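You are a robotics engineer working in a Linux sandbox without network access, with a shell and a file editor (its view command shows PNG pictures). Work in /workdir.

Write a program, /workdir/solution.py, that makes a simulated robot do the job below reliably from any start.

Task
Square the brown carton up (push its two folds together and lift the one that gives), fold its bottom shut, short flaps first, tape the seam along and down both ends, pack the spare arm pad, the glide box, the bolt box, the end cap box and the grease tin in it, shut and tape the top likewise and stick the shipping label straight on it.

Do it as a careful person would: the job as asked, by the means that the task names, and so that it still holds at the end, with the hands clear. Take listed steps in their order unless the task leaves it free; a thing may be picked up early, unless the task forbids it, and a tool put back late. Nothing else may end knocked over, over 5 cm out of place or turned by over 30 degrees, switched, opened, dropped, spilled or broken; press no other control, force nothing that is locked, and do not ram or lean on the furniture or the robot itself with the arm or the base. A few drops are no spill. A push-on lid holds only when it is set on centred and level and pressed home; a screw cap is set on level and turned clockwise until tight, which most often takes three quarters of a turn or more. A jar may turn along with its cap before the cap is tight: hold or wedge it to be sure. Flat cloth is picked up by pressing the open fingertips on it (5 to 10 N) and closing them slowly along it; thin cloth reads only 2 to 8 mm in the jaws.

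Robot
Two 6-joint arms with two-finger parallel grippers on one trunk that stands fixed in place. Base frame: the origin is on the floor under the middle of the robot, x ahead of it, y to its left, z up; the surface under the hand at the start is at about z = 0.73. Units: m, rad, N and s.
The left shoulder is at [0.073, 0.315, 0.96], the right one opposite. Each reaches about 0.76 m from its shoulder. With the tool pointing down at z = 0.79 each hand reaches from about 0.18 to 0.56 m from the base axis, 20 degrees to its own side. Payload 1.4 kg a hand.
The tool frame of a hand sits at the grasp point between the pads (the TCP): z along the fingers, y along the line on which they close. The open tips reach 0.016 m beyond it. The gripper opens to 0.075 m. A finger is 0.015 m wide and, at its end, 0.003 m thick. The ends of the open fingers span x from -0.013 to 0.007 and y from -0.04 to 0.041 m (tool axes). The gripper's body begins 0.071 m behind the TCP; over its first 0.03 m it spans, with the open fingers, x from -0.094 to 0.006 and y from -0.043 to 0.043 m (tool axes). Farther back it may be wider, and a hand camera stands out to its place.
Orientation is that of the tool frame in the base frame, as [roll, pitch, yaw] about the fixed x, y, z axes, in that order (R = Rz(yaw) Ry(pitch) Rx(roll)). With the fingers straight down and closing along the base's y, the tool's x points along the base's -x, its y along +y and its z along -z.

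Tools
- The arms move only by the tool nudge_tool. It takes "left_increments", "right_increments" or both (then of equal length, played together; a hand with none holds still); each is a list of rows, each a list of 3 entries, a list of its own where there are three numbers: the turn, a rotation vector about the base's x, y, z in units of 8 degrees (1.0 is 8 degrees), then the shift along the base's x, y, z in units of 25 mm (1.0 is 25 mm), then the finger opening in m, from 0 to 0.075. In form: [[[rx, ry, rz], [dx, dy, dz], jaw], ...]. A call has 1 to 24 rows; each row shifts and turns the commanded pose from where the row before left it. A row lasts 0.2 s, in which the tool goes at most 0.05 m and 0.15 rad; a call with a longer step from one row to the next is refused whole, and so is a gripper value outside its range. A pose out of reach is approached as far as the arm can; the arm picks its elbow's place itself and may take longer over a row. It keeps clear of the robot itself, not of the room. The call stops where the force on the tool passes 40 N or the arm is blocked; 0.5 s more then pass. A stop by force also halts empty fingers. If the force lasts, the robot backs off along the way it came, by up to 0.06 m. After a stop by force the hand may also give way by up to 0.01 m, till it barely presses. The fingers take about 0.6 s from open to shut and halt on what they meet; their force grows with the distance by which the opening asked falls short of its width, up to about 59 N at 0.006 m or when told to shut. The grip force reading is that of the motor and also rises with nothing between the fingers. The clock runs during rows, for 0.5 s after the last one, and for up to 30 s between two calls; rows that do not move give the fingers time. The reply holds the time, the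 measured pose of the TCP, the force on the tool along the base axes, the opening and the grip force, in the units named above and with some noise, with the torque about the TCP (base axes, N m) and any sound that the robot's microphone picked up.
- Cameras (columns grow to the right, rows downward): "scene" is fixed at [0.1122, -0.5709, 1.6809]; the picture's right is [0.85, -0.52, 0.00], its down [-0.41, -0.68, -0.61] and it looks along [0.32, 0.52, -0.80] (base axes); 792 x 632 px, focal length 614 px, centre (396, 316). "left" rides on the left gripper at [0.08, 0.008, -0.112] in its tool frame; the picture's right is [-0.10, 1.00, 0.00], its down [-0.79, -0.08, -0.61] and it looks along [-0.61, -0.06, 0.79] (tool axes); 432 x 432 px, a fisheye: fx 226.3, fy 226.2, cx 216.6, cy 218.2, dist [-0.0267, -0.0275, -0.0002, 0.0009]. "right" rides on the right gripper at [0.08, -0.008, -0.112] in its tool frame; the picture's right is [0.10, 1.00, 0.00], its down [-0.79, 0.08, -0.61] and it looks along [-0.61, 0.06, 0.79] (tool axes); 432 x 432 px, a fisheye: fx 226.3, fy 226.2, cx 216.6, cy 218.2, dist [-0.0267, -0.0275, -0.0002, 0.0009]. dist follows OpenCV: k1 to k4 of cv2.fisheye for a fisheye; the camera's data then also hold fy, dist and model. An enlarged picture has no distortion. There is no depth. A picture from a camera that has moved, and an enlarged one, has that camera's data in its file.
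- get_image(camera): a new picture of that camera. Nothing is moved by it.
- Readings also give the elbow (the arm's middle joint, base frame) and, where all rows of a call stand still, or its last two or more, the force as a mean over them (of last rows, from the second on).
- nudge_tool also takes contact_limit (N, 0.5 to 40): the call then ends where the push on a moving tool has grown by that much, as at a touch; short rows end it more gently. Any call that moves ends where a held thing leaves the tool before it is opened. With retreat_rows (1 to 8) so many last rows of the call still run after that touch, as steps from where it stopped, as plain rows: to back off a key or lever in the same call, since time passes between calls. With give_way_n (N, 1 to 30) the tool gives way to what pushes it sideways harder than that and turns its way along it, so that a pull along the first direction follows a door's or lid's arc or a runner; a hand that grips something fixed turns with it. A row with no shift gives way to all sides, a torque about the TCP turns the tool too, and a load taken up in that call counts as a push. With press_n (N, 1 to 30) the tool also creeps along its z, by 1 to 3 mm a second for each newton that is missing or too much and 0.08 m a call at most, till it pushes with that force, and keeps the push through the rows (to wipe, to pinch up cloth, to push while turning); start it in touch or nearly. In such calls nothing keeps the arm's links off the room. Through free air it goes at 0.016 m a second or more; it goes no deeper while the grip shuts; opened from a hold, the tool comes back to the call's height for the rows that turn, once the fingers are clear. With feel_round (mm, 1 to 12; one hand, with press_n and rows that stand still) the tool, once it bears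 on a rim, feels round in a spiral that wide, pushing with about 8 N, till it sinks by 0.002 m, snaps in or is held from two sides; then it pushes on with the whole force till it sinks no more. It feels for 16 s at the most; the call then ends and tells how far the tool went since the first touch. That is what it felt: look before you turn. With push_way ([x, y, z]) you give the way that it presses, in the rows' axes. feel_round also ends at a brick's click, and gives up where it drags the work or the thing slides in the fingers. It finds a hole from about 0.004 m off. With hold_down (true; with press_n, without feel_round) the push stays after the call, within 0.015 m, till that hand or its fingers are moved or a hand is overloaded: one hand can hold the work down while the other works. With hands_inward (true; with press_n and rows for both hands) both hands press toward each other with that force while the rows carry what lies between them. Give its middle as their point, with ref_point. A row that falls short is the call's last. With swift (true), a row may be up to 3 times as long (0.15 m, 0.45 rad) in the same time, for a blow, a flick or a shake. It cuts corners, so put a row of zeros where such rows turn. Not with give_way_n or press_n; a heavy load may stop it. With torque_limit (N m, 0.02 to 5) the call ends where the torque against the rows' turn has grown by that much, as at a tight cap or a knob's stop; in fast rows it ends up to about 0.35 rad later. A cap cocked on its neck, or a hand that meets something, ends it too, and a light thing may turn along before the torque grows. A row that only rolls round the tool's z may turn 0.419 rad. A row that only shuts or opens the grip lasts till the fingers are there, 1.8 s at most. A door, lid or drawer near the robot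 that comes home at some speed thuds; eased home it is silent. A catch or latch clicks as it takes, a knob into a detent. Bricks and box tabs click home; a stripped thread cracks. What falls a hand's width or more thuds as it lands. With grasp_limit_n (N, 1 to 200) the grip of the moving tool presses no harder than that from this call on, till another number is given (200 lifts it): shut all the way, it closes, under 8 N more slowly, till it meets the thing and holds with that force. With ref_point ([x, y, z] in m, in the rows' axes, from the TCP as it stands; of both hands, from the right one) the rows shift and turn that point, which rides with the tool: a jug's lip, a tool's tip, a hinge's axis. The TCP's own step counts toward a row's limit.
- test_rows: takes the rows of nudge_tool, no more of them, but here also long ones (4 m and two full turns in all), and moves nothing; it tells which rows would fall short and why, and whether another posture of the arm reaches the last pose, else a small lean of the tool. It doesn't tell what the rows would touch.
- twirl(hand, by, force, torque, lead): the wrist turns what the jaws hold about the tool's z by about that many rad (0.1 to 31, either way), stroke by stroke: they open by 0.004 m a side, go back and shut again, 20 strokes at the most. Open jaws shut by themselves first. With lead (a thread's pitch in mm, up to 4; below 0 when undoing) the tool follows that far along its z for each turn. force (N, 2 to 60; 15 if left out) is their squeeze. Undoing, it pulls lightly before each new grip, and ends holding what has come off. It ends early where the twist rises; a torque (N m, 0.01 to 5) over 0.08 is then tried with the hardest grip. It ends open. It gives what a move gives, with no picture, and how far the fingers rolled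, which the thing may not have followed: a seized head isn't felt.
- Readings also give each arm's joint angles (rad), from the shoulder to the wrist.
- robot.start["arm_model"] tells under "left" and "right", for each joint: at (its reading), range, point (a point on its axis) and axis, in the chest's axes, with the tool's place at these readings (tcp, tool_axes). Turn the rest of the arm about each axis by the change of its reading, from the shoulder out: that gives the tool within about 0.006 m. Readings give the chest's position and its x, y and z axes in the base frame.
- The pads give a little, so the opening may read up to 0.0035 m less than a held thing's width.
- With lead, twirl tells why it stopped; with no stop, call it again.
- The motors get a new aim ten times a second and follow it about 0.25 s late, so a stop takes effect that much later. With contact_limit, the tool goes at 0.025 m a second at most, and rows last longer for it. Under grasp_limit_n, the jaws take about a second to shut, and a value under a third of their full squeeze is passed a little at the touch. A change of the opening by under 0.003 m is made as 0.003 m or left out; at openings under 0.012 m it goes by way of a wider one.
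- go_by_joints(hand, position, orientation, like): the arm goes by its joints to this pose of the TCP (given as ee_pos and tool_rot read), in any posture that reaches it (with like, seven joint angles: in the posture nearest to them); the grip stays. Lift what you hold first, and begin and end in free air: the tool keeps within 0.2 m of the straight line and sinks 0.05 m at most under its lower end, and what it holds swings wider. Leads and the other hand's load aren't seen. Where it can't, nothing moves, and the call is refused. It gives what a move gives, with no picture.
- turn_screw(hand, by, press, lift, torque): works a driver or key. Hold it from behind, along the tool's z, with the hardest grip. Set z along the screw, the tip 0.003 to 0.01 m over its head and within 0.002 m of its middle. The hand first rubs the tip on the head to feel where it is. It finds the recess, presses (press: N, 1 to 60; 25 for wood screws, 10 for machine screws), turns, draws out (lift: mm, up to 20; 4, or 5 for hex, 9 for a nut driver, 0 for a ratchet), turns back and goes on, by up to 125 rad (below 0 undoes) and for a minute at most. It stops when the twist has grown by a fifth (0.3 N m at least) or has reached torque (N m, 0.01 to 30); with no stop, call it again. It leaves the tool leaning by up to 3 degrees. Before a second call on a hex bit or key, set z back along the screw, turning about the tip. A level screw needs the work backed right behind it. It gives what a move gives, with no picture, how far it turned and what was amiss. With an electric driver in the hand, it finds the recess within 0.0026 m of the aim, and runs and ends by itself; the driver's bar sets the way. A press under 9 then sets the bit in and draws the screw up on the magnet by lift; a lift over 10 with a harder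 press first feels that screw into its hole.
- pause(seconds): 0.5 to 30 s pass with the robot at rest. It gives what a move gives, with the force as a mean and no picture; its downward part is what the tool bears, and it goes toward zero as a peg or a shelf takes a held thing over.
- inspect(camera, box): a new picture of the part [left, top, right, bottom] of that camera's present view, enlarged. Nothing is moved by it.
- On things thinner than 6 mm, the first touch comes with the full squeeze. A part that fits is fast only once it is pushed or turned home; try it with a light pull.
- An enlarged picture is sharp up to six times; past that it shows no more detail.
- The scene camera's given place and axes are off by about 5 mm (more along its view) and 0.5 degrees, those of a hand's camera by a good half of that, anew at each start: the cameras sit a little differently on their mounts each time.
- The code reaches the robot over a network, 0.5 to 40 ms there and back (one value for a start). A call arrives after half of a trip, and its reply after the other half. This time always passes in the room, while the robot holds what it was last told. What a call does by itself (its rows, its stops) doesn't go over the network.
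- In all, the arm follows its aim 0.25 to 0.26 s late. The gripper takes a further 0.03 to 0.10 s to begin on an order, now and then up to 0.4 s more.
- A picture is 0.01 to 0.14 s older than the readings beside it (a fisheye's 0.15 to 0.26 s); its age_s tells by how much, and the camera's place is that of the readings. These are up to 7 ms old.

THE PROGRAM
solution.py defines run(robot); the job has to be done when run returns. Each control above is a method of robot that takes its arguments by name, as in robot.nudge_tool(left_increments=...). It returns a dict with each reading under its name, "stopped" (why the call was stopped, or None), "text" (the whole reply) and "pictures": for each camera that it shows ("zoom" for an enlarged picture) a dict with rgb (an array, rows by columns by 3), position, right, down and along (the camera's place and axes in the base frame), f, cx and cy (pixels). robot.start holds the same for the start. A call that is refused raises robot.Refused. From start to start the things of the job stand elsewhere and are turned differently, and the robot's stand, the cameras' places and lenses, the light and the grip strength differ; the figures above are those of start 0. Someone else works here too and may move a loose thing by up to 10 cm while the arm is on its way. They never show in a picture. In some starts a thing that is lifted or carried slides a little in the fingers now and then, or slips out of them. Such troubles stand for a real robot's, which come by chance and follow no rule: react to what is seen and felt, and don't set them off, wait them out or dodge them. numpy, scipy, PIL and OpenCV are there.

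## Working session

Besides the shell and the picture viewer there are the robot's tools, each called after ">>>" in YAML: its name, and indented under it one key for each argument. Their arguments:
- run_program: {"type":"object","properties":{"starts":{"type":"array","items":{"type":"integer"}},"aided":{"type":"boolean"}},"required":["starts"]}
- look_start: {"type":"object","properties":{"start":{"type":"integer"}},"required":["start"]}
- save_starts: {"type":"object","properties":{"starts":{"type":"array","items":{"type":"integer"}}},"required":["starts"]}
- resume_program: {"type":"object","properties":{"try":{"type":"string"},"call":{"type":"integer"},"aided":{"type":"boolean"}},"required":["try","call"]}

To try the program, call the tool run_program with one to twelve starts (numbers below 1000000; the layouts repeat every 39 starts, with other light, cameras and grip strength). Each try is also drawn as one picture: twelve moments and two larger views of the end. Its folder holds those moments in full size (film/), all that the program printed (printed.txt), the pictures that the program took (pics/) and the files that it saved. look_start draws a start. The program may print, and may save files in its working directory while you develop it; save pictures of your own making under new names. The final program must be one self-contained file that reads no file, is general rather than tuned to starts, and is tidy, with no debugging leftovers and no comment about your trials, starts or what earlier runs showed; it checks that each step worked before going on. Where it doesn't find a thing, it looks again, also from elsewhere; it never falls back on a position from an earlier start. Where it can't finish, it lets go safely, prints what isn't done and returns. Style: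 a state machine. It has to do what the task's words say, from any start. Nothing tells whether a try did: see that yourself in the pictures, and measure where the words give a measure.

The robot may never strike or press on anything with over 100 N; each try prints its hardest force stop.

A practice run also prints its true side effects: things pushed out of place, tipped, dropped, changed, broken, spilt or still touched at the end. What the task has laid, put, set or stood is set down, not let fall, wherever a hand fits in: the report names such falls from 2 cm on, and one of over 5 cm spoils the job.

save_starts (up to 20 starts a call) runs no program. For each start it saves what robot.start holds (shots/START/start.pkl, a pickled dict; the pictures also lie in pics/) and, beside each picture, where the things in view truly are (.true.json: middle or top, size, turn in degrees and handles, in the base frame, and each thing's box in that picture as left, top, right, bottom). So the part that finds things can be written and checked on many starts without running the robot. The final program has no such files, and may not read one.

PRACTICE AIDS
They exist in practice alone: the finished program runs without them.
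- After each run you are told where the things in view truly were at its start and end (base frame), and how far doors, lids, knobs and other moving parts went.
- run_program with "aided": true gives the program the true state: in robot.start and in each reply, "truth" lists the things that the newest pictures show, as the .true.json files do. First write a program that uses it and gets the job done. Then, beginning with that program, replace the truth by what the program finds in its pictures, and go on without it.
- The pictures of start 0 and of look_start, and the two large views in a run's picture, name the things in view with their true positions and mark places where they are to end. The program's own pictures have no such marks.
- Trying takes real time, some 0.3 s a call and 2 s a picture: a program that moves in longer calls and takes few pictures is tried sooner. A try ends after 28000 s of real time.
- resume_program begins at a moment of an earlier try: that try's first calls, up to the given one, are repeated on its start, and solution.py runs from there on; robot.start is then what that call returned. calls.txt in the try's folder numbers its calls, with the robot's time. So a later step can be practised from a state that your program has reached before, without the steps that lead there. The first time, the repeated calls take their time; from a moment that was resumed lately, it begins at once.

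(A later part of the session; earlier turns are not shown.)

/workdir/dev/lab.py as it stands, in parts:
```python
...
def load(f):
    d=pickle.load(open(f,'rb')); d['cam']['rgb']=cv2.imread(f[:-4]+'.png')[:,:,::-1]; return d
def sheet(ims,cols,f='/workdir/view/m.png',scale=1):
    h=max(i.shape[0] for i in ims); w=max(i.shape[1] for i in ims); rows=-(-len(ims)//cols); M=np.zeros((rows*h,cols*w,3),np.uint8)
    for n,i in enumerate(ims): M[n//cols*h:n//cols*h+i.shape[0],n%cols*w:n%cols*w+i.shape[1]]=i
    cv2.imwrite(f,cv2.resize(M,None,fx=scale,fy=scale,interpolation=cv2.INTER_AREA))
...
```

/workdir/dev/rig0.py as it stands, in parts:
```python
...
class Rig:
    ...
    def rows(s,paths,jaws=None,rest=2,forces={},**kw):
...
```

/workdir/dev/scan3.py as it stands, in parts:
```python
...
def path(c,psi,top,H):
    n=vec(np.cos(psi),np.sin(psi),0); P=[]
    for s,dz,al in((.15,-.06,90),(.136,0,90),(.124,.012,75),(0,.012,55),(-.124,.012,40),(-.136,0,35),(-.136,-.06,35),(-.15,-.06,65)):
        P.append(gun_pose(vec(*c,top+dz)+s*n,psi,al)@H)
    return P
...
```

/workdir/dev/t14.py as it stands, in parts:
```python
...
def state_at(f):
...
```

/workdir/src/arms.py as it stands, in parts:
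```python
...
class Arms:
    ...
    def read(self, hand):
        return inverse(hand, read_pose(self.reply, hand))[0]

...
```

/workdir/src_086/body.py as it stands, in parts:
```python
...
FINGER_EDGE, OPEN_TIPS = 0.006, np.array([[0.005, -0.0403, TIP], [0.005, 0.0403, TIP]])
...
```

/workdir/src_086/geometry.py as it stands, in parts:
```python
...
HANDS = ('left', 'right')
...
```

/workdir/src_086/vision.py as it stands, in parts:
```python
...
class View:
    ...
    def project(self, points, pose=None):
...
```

```bash
cd /workdir && dev/g 096_start82 . 170 | grep -E "clamp|close|nearer|TROUBLE" | cut -c1-170; ls runs/096_start82/pics | tail -70 | tr '\n' ' '; grep -n inspect runs/096_start82/calls.txt | tail -50 | cut -c1-110
```

```text
137 clamp left [-28.6 129.8 -1.4] right [ -28.5 -290.4 4. ] floor -0.66 over 4.61 span 420.23
139 clamp left [-28.6 130. -1.4] right [ -23.8 -290.5 10.2] floor -0.66 over 10.89 span 420.48
141    close look
143    f4 nearer 0.8 left [-29.2 126.8 -1.7] right [ -25.8 -289.7 5.2] T[0.536 -0.060 0.737] a[1.00 -0.03 -0.00] b-2 tilt -0 open 2.0 bot 0/0/0/-0 F [ 0 -4 -5] [0 4 3]
145    f7 nearer 1.2 left [-29.4 125.1 -1.8] right [ -27.9 -288.7 6.2] T[0.535 -0.060 0.737] a[1.00 -0.03 -0.00] b-2 tilt -0 open 2.0 bot 0/0/0/-0 F [ 0 -7 -7] [0 7 2]
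147    close look
149    f7 nearer 1.0 left [-29.3 125.3 -1.9] right [ -29.2 -287.8 25.6] T[0.534 -0.060 0.746] a[1.00 -0.04 0.00] b-2 tilt -3 open 2.0 bot 0/0/0/-0 F [ 0 -7 -7] [1 7 2]
151    close look
153    f10 nearer 1.2 left [-29.5 123.9 -2. ] right [ -29.1 -286.6 26.1] T[0.534 -0.060 0.747] a[1.00 -0.04 -0.00] b-2 tilt -3 open 2.0 bot 0/0/0/-0 F [ 0 -10 -8] [ 1 10 
155    f13 nearer 1.2 left [-29.5 122.2 -2. ] right [ -28.2 -285.4 28.6] T[0.535 -0.060 0.747] a[1.00 -0.04 -0.00] b-2 tilt -3 open 2.0 bot 0/0/0/-0 F [ 0 -13 -10] [ 1 14
157    f16 nearer 1.3 left [-29.9 120.6 -2.1] right [ -27.8 -284.1 30. ] T[0.535 -0.060 0.748] a[1.00 -0.03 -0.00] b-2 tilt -3 open 2.0 bot 0/0/0/-0 F [ -1 -16 -12] [ 1 1
159    f20 nearer 1.5 left [-29.9 118.9 -2.3] right [ -27.3 -282.9 30.5] T[0.535 -0.060 0.749] a[1.00 -0.03 -0.00] b-2 tilt -3 open 2.0 bot 0/0/0/-0 F [ -1 -20 -13] [ 1 2
163    gave nearer 0.5 T[0.536 -0.054 0.781] a[1.00 -0.03 -0.00] b-2 tilt -12 open 2.0 bot 0/0/0/-0 F [ 0 -7 -8] [ 1 10 -1]
170    TROUBLE squeeze the carton didn't give T[0.535 -0.060 0.737] a[1.00 -0.03 0.00] b-2 tilt 0 open 2.0 bot 0/0/0/0 F [0 0 0] [ 0 -1 2]
193 clamp left [-29.5 127.3 -0.4] right [ -27.7 -291.1 5.3] floor -0.47 over 5.78 span 418.38
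195 clamp left [-29.5 127.2 -0.5] right [ -28.5 -291. 8.8] floor -0.47 over 9.25 span 418.23
197 clamp left [-29.5 127.2 -0.5] right [ -29.1 -291. 10.6] floor -0.47 over 11.02 span 418.25
199    close look
201    f4 nearer 2.2 left [-30.3 122.7 -0.5] right [ -29.5 -290.1 10.1] T[0.535 -0.060 0.737] a[1.00 -0.03 -0.00] b-2 tilt -0 open 2.0 bot 0/0/0/0 F [ 0 -4 -6] [1 4 0]
203    f7 nearer 7.1 left [-30.6 116.5 -0.2] right [ -29.3 -289.1 10.5] T[0.535 -0.060 0.737] a[1.00 -0.03 -0.00] b-2 tilt -0 open 2.0 bot 0/0/0/0 F [ 0 -6 -7] [1 7 1]
205    close look
207    f7 nearer 7.8 left [-30.6 116.3 -0.2] right [ -29.9 -287.8 26.8] T[0.535 -0.060 0.745] a[1.00 -0.04 0.00] b-2 tilt -2 open 2.0 bot 0/0/0/0 F [ 0 -6 -7] [1 7 2]
209    close look
211    f10 nearer 19.3 left [-30.5 105.8 1.2] right [ -29.3 -284.3 27.8] T[0.535 -0.057 0.745] a[1.00 -0.04 -0.00] b-2 tilt -2 open 2.0 bot 0/0/0/0 F [ 0 -7 -8] [ 1 10 1]
212    TROUBLE squeeze a fingertip slipped off its fold T[0.535 -0.056 0.745] a[1.00 -0.04 -0.00] b-2 tilt -2 open 2.0 bot 0/0/0/0 F [ 0 -7 -8] [ 1 10 1]
170_zoom.json 170_zoom.png 171_zoom.json 171_zoom.png 172_zoom.json 172_zoom.png 174_zoom.json 174_zoom.png 175_zoom.json 175_zoom.png 176_zoom.json 176_zoom.png 178_zoom.json 178_zoom.png 180_zoom.json 180_zoom.png 182_zoom.json 182_zoom.png 184_zoom.json 184_zoom.png 189_zoom.json 189_zoom.png 193_zoom.json 193_zoom.png 194_left.json 194_left.png 195_right.json 195_right.png 196_zoom.json 196_zoom.png 204_zoom.json 204_zoom.png 205_left.json 205_left.png 206_right.json 206_right.png 207_zoom.json 207_zoom.png 208_left.json 208_left.png 209_right.json 209_right.png 212_zoom.json 212_zoom.png 213_left.json 213_left.png 214_right.json 214_right.png 227_zoom.json 227_zoom.png 228_zoom.json 228_zoom.png 230_zoom.json 230_zoom.png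 232_zoom.json 232_zoom.png 233_zoom.json 233_zoom.png 234_zoom.json 234_zoom.png 236_zoom.json 236_zoom.png 237_zoom.json 237_zoom.png 238_zoom.json 238_zoom.png 240_zoom.json 240_zoom.png 241_zoom.json 241_zoom.png 22:22 34.1 s inspect
23:23 34.1 s inspect
24:24 34.2 s inspect
25:25 38.7 s inspect
51:51 75.6 s inspect
52:52 75.7 s inspect
53:53 75.7 s inspect
54:54 80.2 s inspect
80:80 117.4 s inspect
81:81 117.5 s inspect
82:82 117.5 s inspect
83:83 117.7 s inspect
86:86 120.5 s inspect
91:91 124.4 s inspect
99:99 136.3 s inspect
107:107 145.2 s inspect
109:109 147.6 s inspect
113:113 152.8 s inspect
124:124 164.4 s inspect
128:128 167.0 s inspect
140:140 181.4 s inspect
141:141 181.5 s inspect
143:143 182.9 s inspect
145:145 184.1 s inspect
146:146 184.1 s inspect
147:147 184.2 s inspect
149:149 185.7 s inspect
150:150 185.8 s inspect
151:151 185.8 s inspect
153:153 187.0 s inspect
155:155 188.2 s inspect
157:157 189.4 s inspect
159:159 190.6 s inspect
163:163 195.5 s inspect
167:167 199.6 s inspect
170:170 200.6 s inspect
177:177 212.9 s inspect
180:180 215.5 s inspect
184:184 220.1 s inspect
198:198 238.4 s inspect
199:199 238.4 s inspect
201:201 239.8 s inspect
203:203 241.0 s inspect
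204:204 241.1 s inspect
205:205 241.2 s inspect
207:207 242.7 s inspect
208:208 242.8 s inspect
209:209 242.8 s inspect
211:211 244.0 s inspect
212:212 244.1 s inspect
```

```bash
cd /workdir && dev/pc 096_start82 480 3 140 150 198 141 151 208
```

```text
(no output)
```

View /workdir/view/m.png

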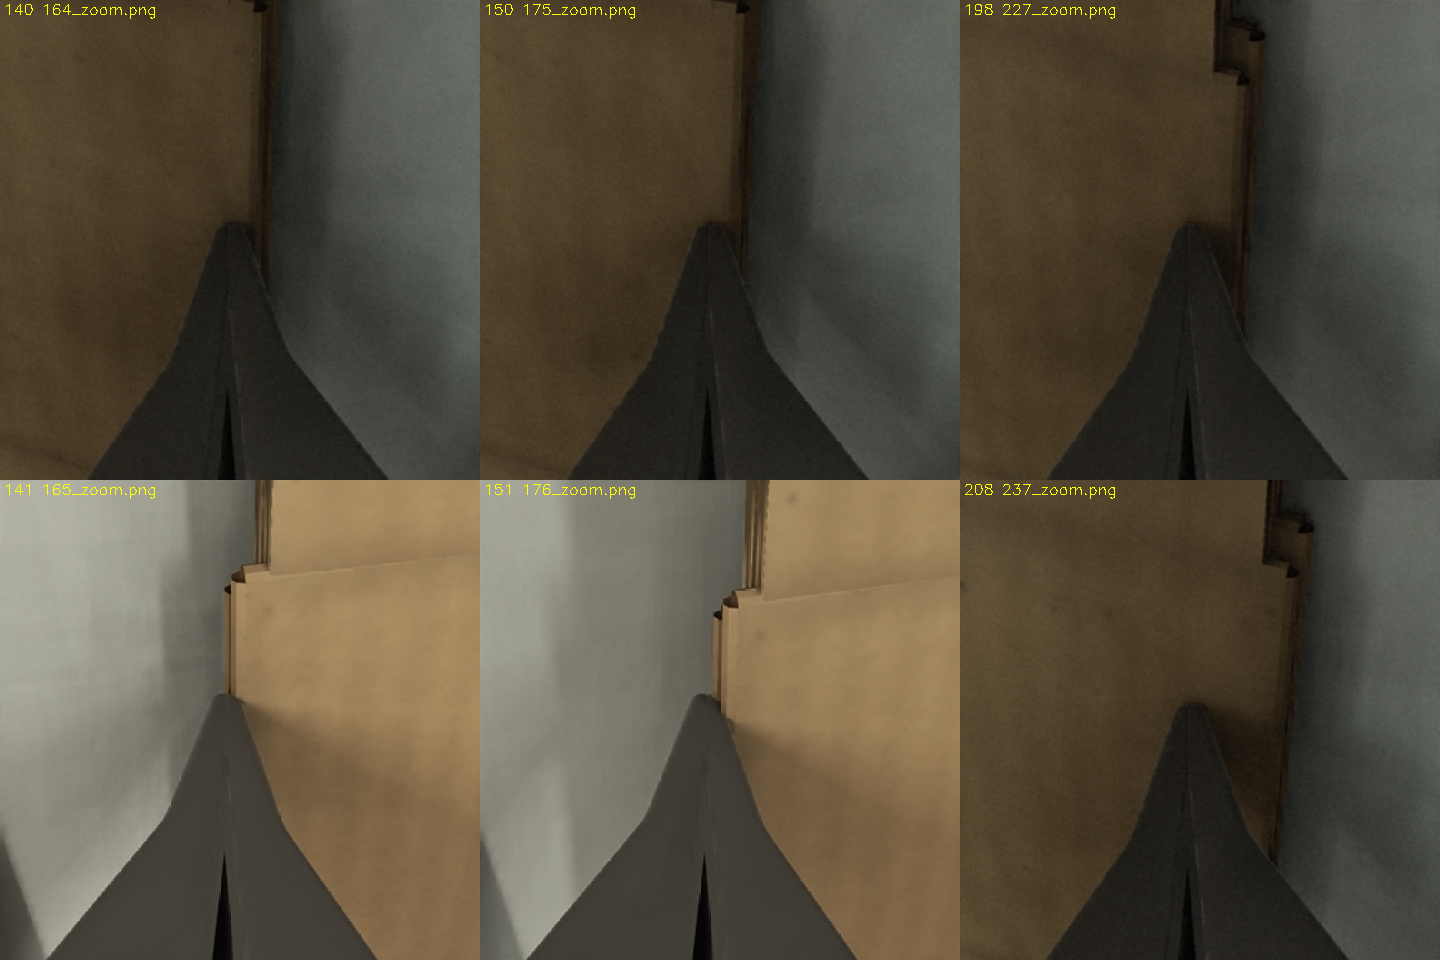

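```bash
cd /workdir && dev/g 094_start82 . 260 | head -60 | cut -c1-260; sed -n 1,267p src/eyes.py
```

```text
84 find met [0.70] gun at 0.508 -0.366 0.769 5 err -0.2 -1.6 -1.6 mm 0.7 deg
87 find met [0.55] gun at 0.508 -0.366 0.770 5 err 0.1 -0.9 -0.6 mm 0.5 deg
92 find met [0.49] gun at 0.508 -0.364 0.771 5 err 0.0 0.6 0.4 mm 0.6 deg
93    down r dp [0 0 1] F [ 0.2 -0. -0.8] jaw 74.9
100 held met [0.71] moved [-0.2 1.3 3.7] turned [ 0.4 0.2 -0.1] gun at 0.405 -0.494 0.836 42 err -0.1 -1.6 -2.5 mm 0.5 deg
104    set r dp [ 0 -2 7] F [ 1. -0.5 -4.7] jaw 21.7
108 find met [0.44 0.45] gun at 0.382 -0.486 0.770 39 err 1.7 1.3 -0.6 mm -0.3 deg
108 == centre t=145
111 carton met [0.88] at 0.453 0.023 -17 open 2 flaps 0/0/0/0 err [-0.7 1.2 -0. ] -0.1 tilt -0 open 2.0 bot 0/0/0/-0 top ?/0/0/-0
115 carton met [0.66] at 0.453 0.022 -17 open 2 flaps 0/0/0/0 err [-0.5 0.3 -0. ] -0.1 tilt 0 open 2.0 bot 0/0/0/-0
126 carton met [0.49] at 0.538 0.027 -2 open 2 flaps 0/0/0/0 err [-0.7 2.5 -0. ] -0.1 tilt 0 open 2.0 bot 0/0/0/-0
126 == squeeze t=164
130 carton met [0.48] at 0.544 0.025 -3 open 2 flaps 0/-0/-0/0 err [ 3.5 0.1 -0.1] -1.5 tilt 0 open 2.0 bot 0/0/0/-0
137 clamp left [-29.5 130.7 -1.2] right [ -25. -290.4 9.6] floor -0.48 over 10.05 span 421.09
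139    f4 nearer 1.5 left [-30.2 127. -1.1] right [ -25.3 -289.4 8.6] T[0.536 -0.060 0.737] a[1.00 -0.03 -0.00] b-2 tilt -0 open 2.0 bot 0/0/0/-0 F [ 0 -4 -3] [0 4 1]
141    f7 nearer 1.8 left [-30.2 125.4 -0.6] right [ -25.3 -288.4 9.1] T[0.536 -0.060 0.737] a[1.00 -0.03 -0.00] b-2 tilt -0 open 2.0 bot 0/0/0/-0 F [ 0 -6 -3] [1 7 1]
143    f7 nearer 1.7 left [-30.1 125.6 -0.6] right [ -26.2 -287.2 29.4] T[0.536 -0.060 0.747] a[1.00 -0.03 0.00] b-2 tilt -3 open 2.0 bot 0/0/0/-0 F [ 0 -7 -3] [0 7 1]
145    f10 nearer 2.1 left [-30.3 123.9 -0.3] right [ -26.2 -286.1 30.2] T[0.536 -0.060 0.747] a[1.00 -0.03 -0.00] b-2 tilt -3 open 2.0 bot 0/0/0/-0 F [ 0 -10 -3] [ 1 10 1]
147    f13 nearer 1.8 left [-30.4 122.5 -0.1] right [ -25.2 -285. 32.9] T[0.536 -0.060 0.748] a[1.00 -0.03 -0.00] b-2 tilt -3 open 2.0 bot 0/0/0/-0 F [ 0 -13 -3] [ 1 14 0]
149    f16 nearer 77.2 left [-34.8 81. 9.8] right [ -30.3 -248.2 40.3] T[0.537 -0.021 0.752] a[1.00 -0.05 0.00] b-3 tilt -4 open 2.0 bot -0/0/0/-0 F [-1 -8 -1] [ 1 10 2]
150    TROUBLE squeeze a fingertip slipped off its fold T[0.537 -0.016 0.753] a[1.00 -0.05 0.00] b-3 tilt -5 open 2.0 bot -0/0/0/-0 F [-1 -8 -1] [ 1 10 2]
150 == give_up t=186
156 == None t=199 rss 166


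# ---------------------------------------------------------------- knowing where things are

ITEMS = ('spare arm pad', 'glide box', 'bolt box', 'end cap box', 'grease tin')
CAMERAS = ('scene',) + HANDS
STRAY_SIGMA = vec(0.007, 0.005, 0.004, 0.05, 0.02, 0.04, 0.003, 0.004, 0.002)
SCENE_SIGMA, MOUNT_SIGMA = vec(0.005, 0.005, 0.008, 0.009, 0.009, 0.009), vec(0.002, 0.002, 0.004, 0.005, 0.005, 0.005)
WRIST_LEVER = 0.21
FLAT = 2 * DEG
SPREADS, NEAR_SPREADS = (12, 9, 6, 4, 3, 2, 1.5, 1.3), (12, 9, 6, 4, 3, 3)
WELL_MET, BARELY_MET, HARDLY_MET = 0.45, 0.25, 0.18

Held = namedtuple('Held', 'name pose balls weight width')


class Eyes:
    """Keeps the places of the carton and the other things, and brings them up to date from pictures."""

    def __init__(self, robot, arms):
        self.robot, self.arms = robot, arms
        self.mount = {camera: np.zeros(6) for camera in CAMERAS}
        self.likely = {camera: (np.zeros(6), MOUNT_SIGMA if camera in HANDS else SCENE_SIGMA) for camera in CAMERAS}
        self.fitting = {hand: inv(read_pose(robot.start, hand)) @ View(robot.start['pictures'][hand]).pose for hand in HANDS}
        self.scene = View(robot.start['pictures']['scene'])
        self.grey, self.things, self.load, self.missing = {}, {}, {}, set()
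        self.carton, self.leaflet = None, []

    def camera_pose(self, view, stray, mount):
        if view.camera == 'scene':
            return nudged(view.pose_told, mount)
        return nudged(self.arms[view.camera].true_pose(view.angles, stray) @ self.fitting[view.camera], mount)

    def look(self, *cameras):
        return [self.view_of(camera, self.robot.get_image(camera=camera)['pictures'][camera]) for camera in cameras]

    def overlook(self, point, radius):
        """The fixed camera's enlarged picture of what lies round a point."""
        size = vec(*self.scene.free.shape[::-1])
        half = np.minimum(radius * self.scene.focal / np.linalg.norm(point - self.scene.pose[:3, 3]), size / 2 - 1)
        middle = np.clip(self.scene.project(point)[0], half, size - half)
        corners = np.r_[middle - half, middle + half].astype(int).tolist()
        return [self.view_of('scene', self.robot.inspect(camera='scene', box=corners)['pictures']['zoom'])]

    def view_of(self, camera, picture):
        """A picture with its camera's true pose, its colours balanced and the arms masked."""
        view = View(picture)
        view.camera, view.pose_told, stray = camera, view.pose, None
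        if camera in HANDS:
            view.angles, stray = inverse(camera, view.pose @ inv(self.fitting[camera]))[0], self.arms[camera].stray
        view.pose = self.camera_pose(view, stray, self.mount[camera])
        view.trust = min(1.0, (700 / view.focal[0]) ** 1.5)
        for hand in HANDS:
            angles, jaw = self.arms.read(hand), self.arms.opening(hand)
            balls = self.arms[hand].balls(angles, jaw, False)
            view.hide_balls(balls[:WRIST_BALLS] if hand == camera else balls, 0.008)
            for hull in hand_hulls(jaw, 0.0025) if hand == camera else ():
                view.hide(apply(self.arms.pose(hand), hull))
        if camera not in self.grey:
            self.grey[camera] = view.table_grey()
        view.tints -= self.grey[camera]
        return view

    def parts(self, *but):
        """All that is known to be there, the held things too, but for those named."""
        poses = dict(self.things)
        poses.update({name: self.carton.place @ pose for name, pose in self.load.items() if 'carton' not in but})
        poses.update({arm.held.name: self.arms.pose(arm.hand) @ arm.held.pose for arm in self.arms.arm.values() if arm.held})
        parts = [part for name, pose in poses.items() if name not in but for part in placed(pose, SHAPES[name])]
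        return parts + (self.carton.parts() if self.carton and 'carton' not in but else [])

    @staticmethod
    def hunt(shape, guess, views, reach, swing):
        """The pose near a guess at which a shape lies best over its colours, and its score."""
        sectors, found = int(np.ceil(swing / 0.4)) or 1, []
        for yaw in np.linspace(-swing, swing, 2 * sectors + 1)[1::2]:
            pose = slid(guess, (0, 0, yaw))
            move, score = search(placed(pose, shape), pose[:3, 3], views, reach, swing / sectors)
            found.append((slid(pose, move), score))
        return max(found, key=lambda pair: pair[1])

    def first_look(self, views):
        """Finds the carton and the boards roughly, each in the picture that shows it best."""
        flat = Carton(np.eye(4), LYING, FLAT, np.zeros(4))
        wanted = {'carton': (flat.parts(), level(0.45, 0.08, 0), 0.22, 0.8),
                  'order board': (SHAPES['order board'], level(0.52, 0.36, 0), 0.22, 0.6),
                  'packing board': (SHAPES['packing board'], level(0.52, -0.38, 0), 0.22, 0.6)}
        for name, (shape, guess, reach, swing) in wanted.items():
            found = [(self.hunt(shape, guess, [view], reach, swing), view.camera) for view in views]
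            (pose, score), _ = max(found, key=lambda one: one[0][1] * (1.5 if one[1] == 'scene' else 1))
            if score < 0.15:
                raise Trouble(f"can't see the {name}")
            self.things[name] = pose
        self.carton = flat._replace(place=self.things.pop('carton'))

    def find_small_things(self, views):
        """Finds what lies on the two boards."""
        order, packing = (raised(self.things[name], BOARD) for name in ('order board', 'packing board'))
        wanted = {name: (SHAPES[name], order, 0 if SHAPES[name][0].disc else np.pi / 2) for name in ITEMS}
        wanted['gun'] = (SHAPES['gun'], raised(packing, GUN_HEIGHT), 0.8)
        wanted['feeder'] = (SHAPES['feeder'] + placed(LABEL_ON_FEEDER, SHAPES['label']), packing, 0.8)
        for name, (shape, guess, swing) in wanted.items():
            self.things[name], score = self.hunt(shape, guess, views, 0.18, swing)
            if score < 0.05:
                raise Trouble(f"can't see the {name}")
        self.things['label'] = self.things['feeder'] @ LABEL_ON_FEEDER

    def find_leaflet(self, clearest, views):
        """Finds the leaflet that stands behind the carton, if there is one."""
        guess, _ = self.hunt(DRAWINGS, level(0.73, 0, 0), clearest, 0.22, 0.4)
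        pose, met = self.adjust(LEAFLET, guess, (0.015, 0.015, 0, 0, 0, 0.12), views)
        note('leaflet', met=met, at=list(pose[:2, 3]), turn=heading(pose) / DEG)  # dev
        self.leaflet = placed(pose, LEAFLET) if met > BARELY_MET else []

    def sight_fingertips(self, hand, views):
        """Learns where a hand's camera sits from where the open fingertips show: they stay dark in all its pictures."""
        views, seen = [view for view in views if view.camera == hand], []
        light = np.max([np.exp(view.tints[..., 2]) for view in views], 0)
        for u, v in views[0].project(OPEN_TIPS, self.fitting[hand]).astype(int) - 20:
            patch = cv2.resize(light[v:v + 40, u:u + 40], None, fx=4, fy=4, interpolation=cv2.INTER_CUBIC)
            blobs = cv2.connectedComponents((patch < np.percentile(patch, (3, 60)).mean()).astype(np.uint8))[1]
            rows, columns = np.nonzero(blobs == np.bincount(blobs[-1], blobs[-1] > 0).argmax())
            seen.append((u + (columns[rows < rows.min() + 8].mean() - 1.5) / 4, v + rows.min() / 4 - 0.5))

        def misfit(x):
            return np.r_[(views[0].project(OPEN_TIPS, nudged(self.fitting[hand], x * MOUNT_SIGMA)) - seen).ravel() / 0.3, x]

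        best = least_squares(misfit, np.zeros(6))
        if best.cost < 25:
            self.likely[hand] = (best.x * MOUNT_SIGMA, MOUNT_SIGMA * (0.1, 0.1, 0.1, 1, 1, 1))

    def calibrate(self, views, spreads):
        """Fits the strays of the arms, the mounts of the cameras and the places of all things to the pictures."""
        names, carton = list(self.things), self.carton.parts()

        def unpack(x):
            strays = dict(zip(HANDS, x[:18].reshape(2, 9) + np.outer(x[[3, 12]], WRIST_LEVER * np.eye(9)[6])))
            return strays, dict(zip(CAMERAS, x[18:36].reshape(3, 6))), x[36:].reshape(-1, 3)

        def build(x):
            strays, mounts, moves = unpack(x)
            parts = placed(slid(self.carton.place, moves[0]) @ inv(self.carton.place), carton)
            for name, move in zip(names, moves[1:]):
                parts += placed(slid(self.things[name], move), SHAPES[name])
            return parts, [self.camera_pose(view, strays.get(view.camera), mounts[view.camera]) for view in views]

        strays = [self.arms[hand].stray - self.arms[hand].stray[3] * WRIST_LEVER * np.eye(9)[6] for hand in HANDS]
        x = np.concatenate(strays + [self.mount[camera] for camera in CAMERAS] + [np.zeros(3 + 3 * len(names))])
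        likely, sigma = np.hstack([(0 * STRAY_SIGMA, STRAY_SIGMA)] * 2 + [self.likely[camera] for camera in CAMERAS]
                                  + [((0, 0, 0), (0.03, 0.03, 0.1))] * (1 + len(names)))
        x, met = fit(build, x, sigma, views, spreads=spreads, spacing=0.015, likely=likely)
        strays, self.mount, moves = unpack(x)
        self.carton = self.carton._replace(place=slid(self.carton.place, moves[0]))
        self.things = {name: slid(self.things[name], move) for name, move in zip(names, moves[1:])}
        for hand in HANDS:
            self.arms[hand].set_stray(strays[hand])
        for view in views:
            view.pose = self.camera_pose(view, strays.get(view.camera), self.mount[view.camera])
        return met

    def fit_carton(self, guess, views, opening, flaps):
        """The carton near a guess that agrees best with the pictures; opening and flaps tell how unsure those are."""
        def carton(x):
            return Carton(slid(guess.place, x), guess.stance, guess.opening + x[3], guess.flaps + x[4:])

        sigma = np.r_[0.02, 0.02, 0.1, opening, np.ones(4) * flaps] + 1e-5
        x, met = fit(lambda x: (carton(x).parts(), [view.pose for view in views]), np.zeros(8), sigma, views,
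                     self.parts('carton'), SPREADS)
        return carton(x), met

    def find_carton(self, views, guesses=None, opening=0.0, flaps=0.02):
        """Brings the carton up to date, looking farther round if it isn't where it was thought to be."""
        guesses = guesses or [self.carton]
        found = [self.fit_carton(guess, views, opening, flaps) for guess in guesses]
        if max(met for _, met in found) < WELL_MET:
            for guess in guesses:
                place, _ = self.hunt(placed(inv(guess.place), guess.parts()), guess.place, views, 0.13, 0.8)
                found.append(self.fit_carton(guess._replace(place=place), views, opening, flaps))
        carton, met = max(found, key=lambda pair: pair[1])
        note('carton', met=[m for _, m in found], carton=carton, views=views)  # dev
        if met < BARELY_MET:
            raise Trouble("can't make out the carton")
        self.carton = carton
        return carton

    def find_long_flap(self, i, views):
        """Looks whether a long flap of the standing carton is clearly at another angle than it should be."""
        def carton(angle):
            return self.carton._replace(flaps=np.where(np.arange(4) == i, angle, self.carton.flaps))

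        others, cameras = self.carton.parts() + self.parts('carton'), [view.pose for view in views]
        del others[3 * i + 1]
        found = [fit(lambda x: ([carton(x).parts()[3 * i + 1]], cameras), [angle], [0.1], views, others, (6, 4, 2.5))
                 for angle in (self.carton.flaps[i], *np.arange(-40, 71, 10) * DEG)]
        angle, met = max(found, key=lambda pair: pair[1])
        note('long flap', was=self.carton.flaps[i] / DEG, got=angle / DEG, met=[found[0][1], met])  # dev
        if met > found[0][1] + 0.15:
            self.carton = carton(angle)
        return self.carton.flaps[i]

    def lean(self, height, views):
        """How far from upright the carton is that hangs between the fingertips, which are so high over its bottom."""
        left, right = map(self.arms.tip, HANDS)
        pivot = tool((left + right) / 2, np.cross(left - right, np.cross(Z, left - right)), left - right)
        shape = Carton(shift(-height * Z), ON_BOTTOM, np.pi / 2, np.zeros(4)).parts()
        found = [self.adjust(shape, pivot @ turn(a * DEG * X), (0.005, 0.01, 0.01, 0.15, 0.06, 0.06), views, 'carton')
                 for a in range(-135, 31, 15)]
        pose, met = max(found, key=lambda pair: pair[1])
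        note('lean', met=[m for _, m in found], leans=[np.arccos(p[2, 2]) / DEG for p, _ in found], best=np.arccos(pose[2, 2]) / DEG, at=(inv(pivot) @ pose)[:3, 3] * 1000, carton=self.carton, views=views)  # dev
        return np.arccos(pose[2, 2])

    def tape_on_top(self, views):
        """Whether the standing carton's taped end is up; if it isn't, the pictures show its inside there."""
        seam = apply(raised(self.carton.place, 2 * CREASES[0] + FLAP + CARD), np.linspace(-0.1 * Y, 0.1 * Y, 40))
        tints = np.vstack([tints[free] for tints, free in (view.sample(view.project(seam)) for view in views)])
        return 2 * likeness(tints, AMBER).sum() > likeness(tints, BROWN).sum()

    def adjust(self, shape, pose, sigma, views, but=None, spreads=SPREADS):
        """The pose near a guess at which a shape agrees best with the pictures; sigma goes by the guess's own axes."""
        cameras = [view.pose for view in views]
        x, met = fit(lambda x: (placed(nudged(pose, x), shape), cameras), np.zeros(6), np.add(sigma, 1e-5), views,
                     self.parts(but), spreads, 0.006)
        return nudged(pose, x), met

    def on_board(self, board, pose):
        return within(self.things[board], 2 * SHAPES[board][0].half[:2], pose)

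    def in_carton(self, pose):
        return self.carton.stance == ON_BOTTOM and within(self.carton.place, (WIDTH, LENGTH), pose)

    def let_down(self, name, pose):
        """A loose thing's pose, lying on the board or the table under it."""
        if name not in ITEMS + ('gun',) or self.in_carton(pose):
            return pose
        support = TABLE + BOARD * any(self.on_board(board, pose) for board in ('order board', 'packing board'))
        return level(*pose[:2, 3], heading(pose), support + GUN_HEIGHT * (name == 'gun'))

    def find(self, name, views, sure=True, reach=0.13):
        """Brings a thing's place up to date, looking farther round if it isn't where it was thought to be."""
        shape, guess, sigma = SHAPES[name], self.let_down(name, self.things[name]), (0.015, 0.015, 0.002, 0, 0, 0.12)
        found = [self.adjust(shape, guess, sigma, views, name)]
        if found[0][1] < WELL_MET or not sure:
            guess, _ = self.hunt(shape, guess, views, reach, {'grease tin': 0, 'gun': np.pi}.get(name, np.pi / 2))
            found.append(self.adjust(shape, self.let_down(name, guess), sigma, views, name))
        pose, met = max(found, key=lambda pair: pair[1])
        note('find', met=[m for _, m in found], thing=(name, pose), views=views)  # dev
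        if met < BARELY_MET:
            self.missing.add(name)
            raise Trouble(f"can't make out the {name}")
        self.missing.discard(name)
        self.things[name] = pose
        return pose

    def find_held(self, hand, views):
        """Brings up to date how a thing sits in the jaws: it may have slid or swivelled between them."""
        arm, tool_pose = self.arms[hand], self.arms.pose(hand)
        held, found = arm.held, []
        for swivel in (0, -0.18, 0.18, -0.4, 0.4):
            found.append(self.adjust(placed(held.pose, SHAPES[held.name]), tool_pose @ turn(swivel * Y),
                                     (0.008, 0.002, 0.008, 0.02, 0.1, 0.02), views, held.name, NEAR_SPREADS))
            if found[0][1] >= WELL_MET:
                break
        moved_tool, met = max(found, key=lambda pair: pair[1])
        note('held', met=[m for _, m in found], thing=(held.name, moved_tool @ held.pose), views=views, moved=(inv(tool_pose) @ moved_tool)[:3, 3] * 1000, turned=rotvec((inv(tool_pose) @ moved_tool)[:3, :3]) / DEG)  # dev
        if met >= HARDLY_MET:
            arm.held = held._replace(pose=inv(tool_pose) @ moved_tool @ held.pose)
        return met >= HARDLY_MET
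```

```bash
cd /workdir && head -12 runs/094_start82/log.txt | cut -c1-330; ls runs/094_start82/*.pkl | head; cat dev/t14.py; cat dev/lab.py; cat > /tmp/strays.py <<'EOF'
import glob,pickle,numpy as np,os
np.set_printoptions(precision=1,suppress=True,linewidth=200)
for r in sorted(glob.glob('/workdir/runs/09[0-4]*'))+sorted(glob.glob('/workdir/runs/08[0-9]*')):
    try: m=pickle.load(open(r+'/marks.pkl','rb'))
    except Exception as e: continue
    if 'turn_gun' not in m: continue
    s=m['turn_gun']
    print(os.path.basename(r), 'L',np.r_[s['arms']['left']['stray'][:6]*57.3,s['arms']['left']['stray'][6:]*1000],'mount',np.r_[s['eyes']['mount']['left'][:3]*1000,s['eyes']['mount']['left'][3:]*57.3], 'lik', s['eyes']['likely']['left'][1][0]*1000, s['eyes']['likely']['right'][1][0]*1000)
EOF
python3 /tmp/strays.py
```

```text
84 find met [0.70] gun at 0.508 -0.366 0.769 5 err -0.2 -1.6 -1.6 mm 0.7 deg
87 find met [0.55] gun at 0.508 -0.366 0.770 5 err 0.1 -0.9 -0.6 mm 0.5 deg
92 find met [0.49] gun at 0.508 -0.364 0.771 5 err 0.0 0.6 0.4 mm 0.6 deg
93    down r dp [0 0 1] F [ 0.2 -0. -0.8] jaw 74.9
96    grip r dp [-2 -1 0] F [0.1 0.3 0.3] jaw 21.7
100 held met [0.71] moved [-0.2 1.3 3.7] turned [ 0.4 0.2 -0.1] gun at 0.405 -0.494 0.836 42 err -0.1 -1.6 -2.5 mm 0.5 deg
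104    set r dp [ 0 -2 7] F [ 1. -0.5 -4.7] jaw 21.7
108 find met [0.44 0.45] gun at 0.382 -0.486 0.770 39 err 1.7 1.3 -0.6 mm -0.3 deg
108 == centre t=145
111 carton met [0.88] at 0.453 0.023 -17 open 2 flaps 0/0/0/0 err [-0.7 1.2 -0. ] -0.1 tilt -0 open 2.0 bot 0/0/0/-0 top ?/0/0/-0
115 carton met [0.66] at 0.453 0.022 -17 open 2 flaps 0/0/0/0 err [-0.5 0.3 -0. ] -0.1 tilt 0 open 2.0 bot 0/0/0/-0 top 0/0/0/-0
118   haul lag [-3. -3. 0. -2.] pull [0. 0. 0. 0.]
runs/094_start82/marks.pkl
runs/094_start82/n0084_find.pkl
runs/094_start82/n0087_find.pkl
runs/094_start82/n0092_find.pkl
runs/094_start82/n0100_held.pkl
runs/094_start82/n0108_find.pkl
runs/094_start82/n0111_carton.pkl
runs/094_start82/n0115_carton.pkl
runs/094_start82/n0126_carton.pkl
runs/094_start82/n0130_carton.pkl
exec(open('/workdir/dev/lab.py').read())
def note(tag,met=None,**k): METS.append(np.round(met,2))
def state_at(f):
  R=os.path.dirname(f)+'/'; n=int(R.split('start')[1][:-1]); d=pickle.load(open(f,'rb')); st=d['state']
  j=Job(Fake(n%39 if n%39<20 else 0)); E=j.eyes; E.__dict__.update(st['eyes']); E.carton=Carton(*st['carton'])
  for h in HANDS: j.arms[h].__dict__.update(st['arms'][h]); j.arms[h].held=st['held'][h] and Held(*st['held'][h])
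  js=[(g,json.load(open(g))) for g in sorted(glob.glob(R+'pics/*.json')) if 'true' not in g]; V=[]
  cs=[int(l.split()[0]) for l in open(R+'calls.txt') if l.split()[0].isdigit() and l.split()[3] in('get_image','inspect')]; ns=sorted(int(os.path.basename(g).split('_')[0]) for g,_ in js); PICNO=dict(zip(cs[::-1],ns[::-1]))
  for cam,call,meta,reply in d['views']:
    g=min(js,key=lambda g:1e-7*abs(int(os.path.basename(g[0]).split('_')[0])-PICNO.get(call,0))+np.abs(np.subtract(g[1]['position'],meta['position'])).sum()+abs(g[1]['f']-meta['f'])+abs(g[1]['cx']-meta['cx'])+abs(g[1]['age_s']-meta['age_s']))[0]
    rgb=cv2.imread(g[:-5]+'.png')[:,:,::-1]; j.arms.reply=dict(reply); V.append(E.view_of(cam,dict(meta,rgb=rgb))); V[-1].rgb=rgb
  return j,V,st
if __name__=='__main__':
 for f in sorted(glob.glob('/workdir/runs/0[67][1689]*/n*_carton.pkl'))[int(sys.argv[1])::2]:
  st=pickle.load(open(f,'rb'))['state']; c=Carton(*st['carton'])
  if c.stance!=ON_FLAPS or c.flaps[1]<1 or len(pickle.load(open(f,'rb'))['views'])<3 or st['held']['right']: continue
  j,V,st=state_at(f); METS=[]; t=time.time(); long=c.flaps[0]>0.15 or c.flaps[2]>0.15
  if long: j.eyes.carton=c._replace(flaps=vec(50,90,50,90)*DEG)
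  a=j.eyes.find_flaps(V,[0,2] if long else [1,3],(10,30,50) if long else (10,50,90))
  print(f[14:-11],'LS'[1-long],(j.eyes.carton.flaps/DEG).round(),'true',[round(st['box'][2].get((w,-1),-99)) for w in WALLS],*METS,'%.1fs'%(time.time()-t),flush=True)
import sys,os,glob,pickle,json,time
MODULES=('geometry','shapes','body','vision','arms','eyes','poses','job')
for f in MODULES:
    if os.path.exists('/workdir/src/%s.py'%f): exec(compile(open('/workdir/src/%s.py'%f).read(),'/workdir/src/%s.py'%f,'exec'))
exec(open('/workdir/dev/common.py').read())
def load(f):
    d=pickle.load(open(f,'rb')); d['cam']['rgb']=cv2.imread(f[:-4]+'.png')[:,:,::-1]; return d
def sheet(ims,cols,f='/workdir/view/m.png',scale=1):
    h=max(i.shape[0] for i in ims); w=max(i.shape[1] for i in ims); rows=-(-len(ims)//cols); M=np.zeros((rows*h,cols*w,3),np.uint8)
    for n,i in enumerate(ims): M[n//cols*h:n//cols*h+i.shape[0],n%cols*w:n%cols*w+i.shape[1]]=i
    cv2.imwrite(f,cv2.resize(M,None,fx=scale,fy=scale,interpolation=cv2.INTER_AREA))
def which(d):
    if d['cam'].get('model')!='fisheye': return 'scene'
    return min(HANDS,key=lambda h:np.linalg.norm(vec(*d['cam']['position'])-apply(read_pose(d['last'],h),[0.08,0,-0.112])))
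def start_of(n): return pickle.load(open('/workdir/shots/%s/start.pkl'%n,'rb'))
class Fake:
    class Refused(Exception): pass
    def __init__(s,n): s.start=start_of(n)
def note(*a,**k): pass
def peek(*a): return 0
say=true_roller=note
def draw2(v,rgb,parts,others=()):
    im=cv2.resize(np.ascontiguousarray(rgb[...,::-1]),None,fx=2,fy=2,interpolation=cv2.INTER_CUBIC)
    m=cv2.resize(v.free,None,fx=2,fy=2,interpolation=cv2.INTER_NEAREST)==0; im[m]=(im[m]*0.6+(60,0,0)).astype(np.uint8)
    if parts:
        o=Outline(v.pose[:3,3],v.focal[0],parts,list(others),0.006); px,n=o.lay_on(v,v.pose,parts)
        if len(px):
            off,sure=match(v,px,n,o.sides,1.3)
            for p,a,s in zip(px,off,sure): cv2.circle(im,tuple((2*p+0.5).astype(int).tolist()),2,(0,255,0) if s>.4 and abs(a)<1.5 else (0,0,255),-1)
    return im
091_start39 L [-0.2  0.4  0.1  5.5 -0.4  0.2 23.   2.  -2.1] mount [ 0.8 -0.2 -4.2  0.1 -0.1  0.1] lik 0.2 0.2
091_start40 L [ 0.1  0.1 -0.1  0.2 -1.  -2.2  3.9  2.  -0.4] mount [ 0.8 -0.3 -2.2 -0.   0.1  0. ] lik 0.2 0.2
091_start41 L [-0.3  0.1 -0.  -2.4  1.1 -0.6 -9.2 -1.3  2.3] mount [ 0.2  0.1 -4.5 -0.2  0.1  0.1] lik 0.2 0.2
091_start45 L [ 0.1 -0.  -0.   2.  -0.   2.4  9.3 -1.1 -0.1] mount [ 4.  -1.  -1.2  0.3  0.1  0.4] lik 0.2 0.2
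091_start48 L [ 0.1  0.1  0.1  1.8 -1.3  0.3  6.6  3.3 -1.1] mount [-0.5 -2.  -5.6  0.3  0.  -0.1] lik 0.2 0.2
091_start52 L [ 0.   0.5  0.1  3.2 -1.4 -0.3 14.4  2.7 -1.1] mount [ 0.7  1.7 -4.3  0.1 -0.1  0.1] lik 0.2 0.2
091_start57 L [ 0.4  0.2  0.   0.7 -1.   2.7  2.8  1.7  0.1] mount [ 1.8  2.1 -4.3  0.1 -0.1  0.2] lik 0.2 0.2
091_start58 L [-0.2 -0.1  0.   1.8  1.  -1.7  5.6  2.3 -1.3] mount [ 1.4 -2.6 -3.5  0.3  0.1 -0.1] lik 0.2 0.2
092_start81 L [-0.1  0.2  0.   1.4  0.2 -2.   5.8 -0.5 -0.6] mount [ -1.3  -1.6 -10.1   0.2  -0.1  -0.1] lik 0.2 0.2
092_start82 L [ 0.3  0.5  0.2  3.  -0.6  0.3  9.5  6.9 -4.2] mount [-5.7 11.2  8.4 -0.2  0.   0.1] lik 0.2 0.2
092_start83 L [-0.2  0.1 -0.1 -1.8 -0.3  4.1 -5.3 -2.9  0.9] mount [-0.8  0.   1.4 -0.   0.1 -0.1] lik 0.2 0.2
092_start85 L [-0.1  0.1 -0.  -2.5  0.  -3.  -9.7  2.1  0.7] mount [ 1.5  1.5  0.7 -0.   0.1  0.1] lik 0.2 0.2
092_start86 L [-0.3  0.3  0.2  3.3  2.1  0.7 11.8 -0.7 -2.2] mount [-1.4  0.8 -1.2  0.2 -0.1  0. ] lik 0.2 0.2
092_start88 L [ 0.4  0.3 -0.   3.2 -2.5 -1.1 13.6  0.9 -1.5] mount [-1.   0.7 -5.  -0.1  0.  -0.1] lik 0.2 0.2
092_start89 L [ 0.   0.3 -0.1  1.2  0.2  1.8  4.1  0.7 -1.2] mount [-3.1  2.1 -0.8  0.  -0.  -0.1] lik 0.2 0.2
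092_start90 L [-0.   0.1 -0.   1.1  0.6 -0.   3.9 -1.5  0.2] mount [ 1.5 -0.3 -3.6  0.2  0.  -0.2] lik 0.2 0.2
080_start13 L [ 0.1  0.4  0.   3.3 -1.6  0.  13.5  0.5  0.2] mount [ 3.2 -5.1 -1.3  0.1  0.3  0.1] lik 0.2 0.2
080_start7 L [ 0.   0.1 -0.1 -2.5  0.  -2.7 -9.3  2.3  0.6] mount [-0.5  1.1  2.6  0.1 -0.1 -0.1] lik 0.2 0.2
081_start0 L [-0.   0.4  0.1  5.4 -0.5  0.3 22.2  0.8 -1.6] mount [ 0.4  2.4 -0.1 -0.   0.   0.1] lik 0.2 0.2
081_start1 L [ 0.1  0.1 -0.  -0.1 -1.  -2.2  0.7  1.2  1.5] mount [ 2.   3.1 -3.3 -0.2  0.1  0. ] lik 0.2 0.2
081_start13 L [ 0.   0.4  0.   3.4 -1.6 -0.  13.5  1.1  0.2] mount [ 3.2 -5.1 -1.3  0.1  0.3  0.1] lik 0.2 0.2
081_start18 L [ 0.3  0.2 -0.   0.8 -1.   2.8  3.8  1.8 -0.5] mount [ 2.4  1.4 -2.   0.1  0.1 -0.2] lik 0.2 0.2
081_start2 L [-0.1  0.2  0.  -2.5  1.3 -0.7 -8.6 -1.2  1.5] mount [-2.1  2.2 -4.5 -0.3  0.   0. ] lik 0.2 0.2
081_start7 L [ 0.1  0.1 -0.1 -2.4 -0.1 -2.7 -9.   2.3  0.3] mount [-0.5  1.1  2.7  0.  -0.1  0. ] lik 0.2 0.2
082_start1 L [ 0.1  0.1  0.  -0.2 -1.  -2.   0.2  1.1  1.7] mount [ 1.9  3.2 -3.6 -0.1  0.2 -0. ] lik 0.2 0.2
082_start13 L [-0.   0.4  0.   3.4 -1.6 -0.  13.8  0.8  0.1] mount [ 3.2 -5.1 -1.3  0.2  0.3  0.1] lik 0.2 0.2
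082_start18 L [ 0.2  0.2 -0.   0.8 -1.   2.7  3.8  1.7 -0.3] mount [ 2.4  1.4 -2.   0.1  0.1 -0.1] lik 0.2 0.2
082_start2 L [-0.1  0.1 -0.  -2.5  1.3 -0.7 -8.7 -0.9  1.7] mount [-2.1  2.1 -4.3 -0.2 -0.   0.1] lik 0.2 0.2
083_start12 L [-0.1  0.2  0.   0.9  0.6  0.3  3.3 -0.   0. ] mount [-1.1 -0.3 -1.1  0.1  0.2  0.3] lik 0.2 0.2
083_start15 L [ -0.   -0.1   0.   -2.8  -1.    0.7 -11.    2.8   1.7] mount [ 1.1 -0.  -3.9 -0.  -0.   0. ] lik 0.2 0.2
083_start19 L [-0.1 -0.   0.1  1.7  1.2 -1.7  5.9  2.1 -0.7] mount [ 1.3  1.8 -0.9  0.1  0.1  0. ] lik 0.2 0.2
083_start6 L [ 0.   0.1  0.   1.9 -0.1  2.2  6.9 -0.4  0. ] mount [ 0.7  2.6 -6.   0.1  0.   0.2] lik 0.2 0.2
083_start7 L [ 0.   0.1 -0.1 -2.5 -0.  -2.8 -9.4  2.2  0.6] mount [-0.5  1.1  2.4  0.1 -0.1 -0. ] lik 0.2 0.2
083_start9 L [-0.1  0.   0.   1.9 -1.3 -0.1  6.9  2.6 -1.1] mount [ 2.9  2.  -3.6  0.1  0.1  0.5] lik 0.2 0.2
085_start11 L [-0.   0.3 -0.   1.2  0.4  2.2  5.3 -0.5 -0.9] mount [ 1.4  0.2 -4.9 -0.1  0.3  0. ] lik 0.2 0.2
085_start12 L [-0.1  0.2  0.   0.9  0.7  0.3  3.7 -0.1 -0. ] mount [-1.1 -0.3 -1.1  0.1  0.2  0.3] lik 0.2 0.2
085_start14 L [ 0.1  0.3  0.   2.1  0.   1.1  7.7 -0.8  0.1] mount [-0.9 -1.7 -3.4  0.2  0.3 -0.1] lik 0.2 0.2
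085_start17 L [-0.1  0.2  0.   0.2  1.4  0.6  0.7  0.3  0.3] mount [-2.   0.5 -6.2 -0.   0.3 -0.1] lik 0.2 0.2
085_start3 L [-0.1  0.1  0.   1.4  0.2 -1.8  6.2  0.2 -1.6] mount [-2.6 -0.4 -0.9  0.1  0.2  0. ] lik 0.2 0.2
085_start4 L [-0.   0.3  0.1  3.1 -0.8 -0.3 13.9  3.5 -1.5] mount [-1.7  2.6 -3.8  0.1  0.2 -0. ] lik 0.2 0.2
085_start5 L [-0.1  0.1 -0.1 -1.8 -0.2  3.4 -7.5 -1.1  1.2] mount [ 0.2  2.  -3.7 -0.1  0.4  0.2] lik 0.2 0.2
085_start8 L [-0.3  0.3  0.2  3.5  2.3  0.7 12.1 -0.1 -1.6] mount [ 0.4  0.1 -4.9  0.   0.2  0.1] lik 0.2 0.2
086_start11 L [ 0.   0.2 -0.1  1.2  0.3  2.2  5.3 -0.7 -1.6] mount [ 1.3  0.2 -4.5 -0.1  0.3 -0. ] lik 0.2 0.2
086_start4 L [ 0.   0.3  0.1  3.  -0.9 -0.3 13.7  3.5 -1.4] mount [-1.8  2.6 -3.8  0.1  0.2 -0. ] lik 0.2 0.2
086_start42 L [-0.   0.2  0.   1.4  0.2 -1.9  5.1 -0.5 -0.4] mount [ 1.7 -1.3 -3.7  0.1  0.1  0. ] lik 0.2 0.2
086_start49 L [ 0.6  0.3 -0.   3.1 -2.6 -1.1 13.9  0.1 -2.1] mount [-0.5  0.4 -2.9 -0.   0.2 -0.3] lik 0.2 0.2
086_start51 L [ 0.1  0.2 -0.   1.   0.8 -0.1  4.  -2.4 -0.8] mount [-0.3  2.6 -0.9 -0.1 -0.   0.1] lik 0.2 0.2
086_start55 L [-0.3  0.1  0.  -0.4  1.3  5.  -3.1 -1.2  0.5] mount [-0.1 -0.9 -0.1 -0.   0.2  0.3] lik 0.2 0.2
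086_start7 L [ 0.1  0.1 -0.1 -2.4 -0.1 -2.7 -9.2  2.5  0.3] mount [-0.5  1.1  2.5  0.1 -0.  -0.1] lik 0.2 0.2
086_start8 L [-0.3  0.3  0.2  3.5  2.4  0.6 12.2 -0.3 -1.5] mount [ 0.3  0.1 -4.8  0.   0.2  0.1] lik 0.2 0.2
```

```bash
cd /workdir && ls runs/092_start82/*survey* && head -8 runs/092_start82/log.txt | cut -c1-250; cat > dev/t31.py <<'EOF'
__name__='x'
exec(open('/workdir/dev/t14.py').read())
ims=[]
for run in sys.argv[1:]:
  f=sorted(glob.glob('/workdir/runs/%s/n*_survey.pkl'%run))[-1]
  j,V,st=state_at(f); E=j.eyes
  for hand in HANDS:
    views=[v for v in V if v.camera==hand]
    light=np.max([np.exp(view.tints[...,2]) for view in views],0)
    for u,v in views[0].project(OPEN_TIPS,E.fitting[hand]).astype(int)-20:
        patch=cv2.resize(light[v:v+40,u:u+40],None,fx=4,fy=4,interpolation=cv2.INTER_CUBIC)
        blobs=cv2.connectedComponents((patch<np.percentile(patch,(3,60)).mean()).astype(np.uint8))[1]
        m=blobs==np.bincount(blobs[-1],blobs[-1]>0).argmax(); rows,columns=np.nonzero(m)
        im=cv2.cvtColor(np.clip(patch/patch.max()*255,0,255).astype(np.uint8),cv2.COLOR_GRAY2BGR); im[m,2]=160
        cv2.circle(im,(int(columns[rows<rows.min()+8].mean()),int(rows.min())),3,(0,255,0),-1); ims.append(im)
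    print(run,hand,np.round(E.likely[hand][0][:3]*1000,1),np.round(E.likely[hand][1][0]*1000,1))
    if len(sys.argv)==2: ims+=[cv2.resize(np.ascontiguousarray(w.rgb[...,::-1]),(160,160)) for w in views]
sheet(ims,8,scale=1.2)
EOF
python3 dev/t31.py 092_start82
```

```text
runs/092_start82/n0082_survey.pkl
25    TROUBLE survey can't see the glide box T[0.427 -0.055 0.737] a[0.96 -0.28 -0.00] b-16 tilt 0 open 2.0 bot 0/0/0/-0 top ?/0/0/-0 F [0 0 0] [0 0 0]
25 == recover t=34
29 == survey t=44
54    TROUBLE survey can't see the glide box T[0.427 -0.055 0.737] a[0.96 -0.28 -0.00] b-16 tilt 0 open 2.0 bot 0/0/0/-0 top ?/0/0/-0 F [0 0 1] [0 0 1]
54 == recover t=76
58 == survey t=86
82 survey met 0.67 gauge   1.7  -4.1  -0.2 mm -0.3 deg | spare -0 2 1 | glide 1 -1 2 | bolt  -0 -1 -2 | end c 0 -0 -1 | greas -1 0 0 | label -1 1 0 | gun -1 -0 1 | order -0 2 -0 | packi -1 1 0 | feede -2 1 0
82 leaflet met 0.59 at [0.73 -0.06] turn -2.68
092_start82 left [-5.8 11.2  8.4] 0.2
092_start82 right [ 2.6  1.7 -3.5] 0.2
```

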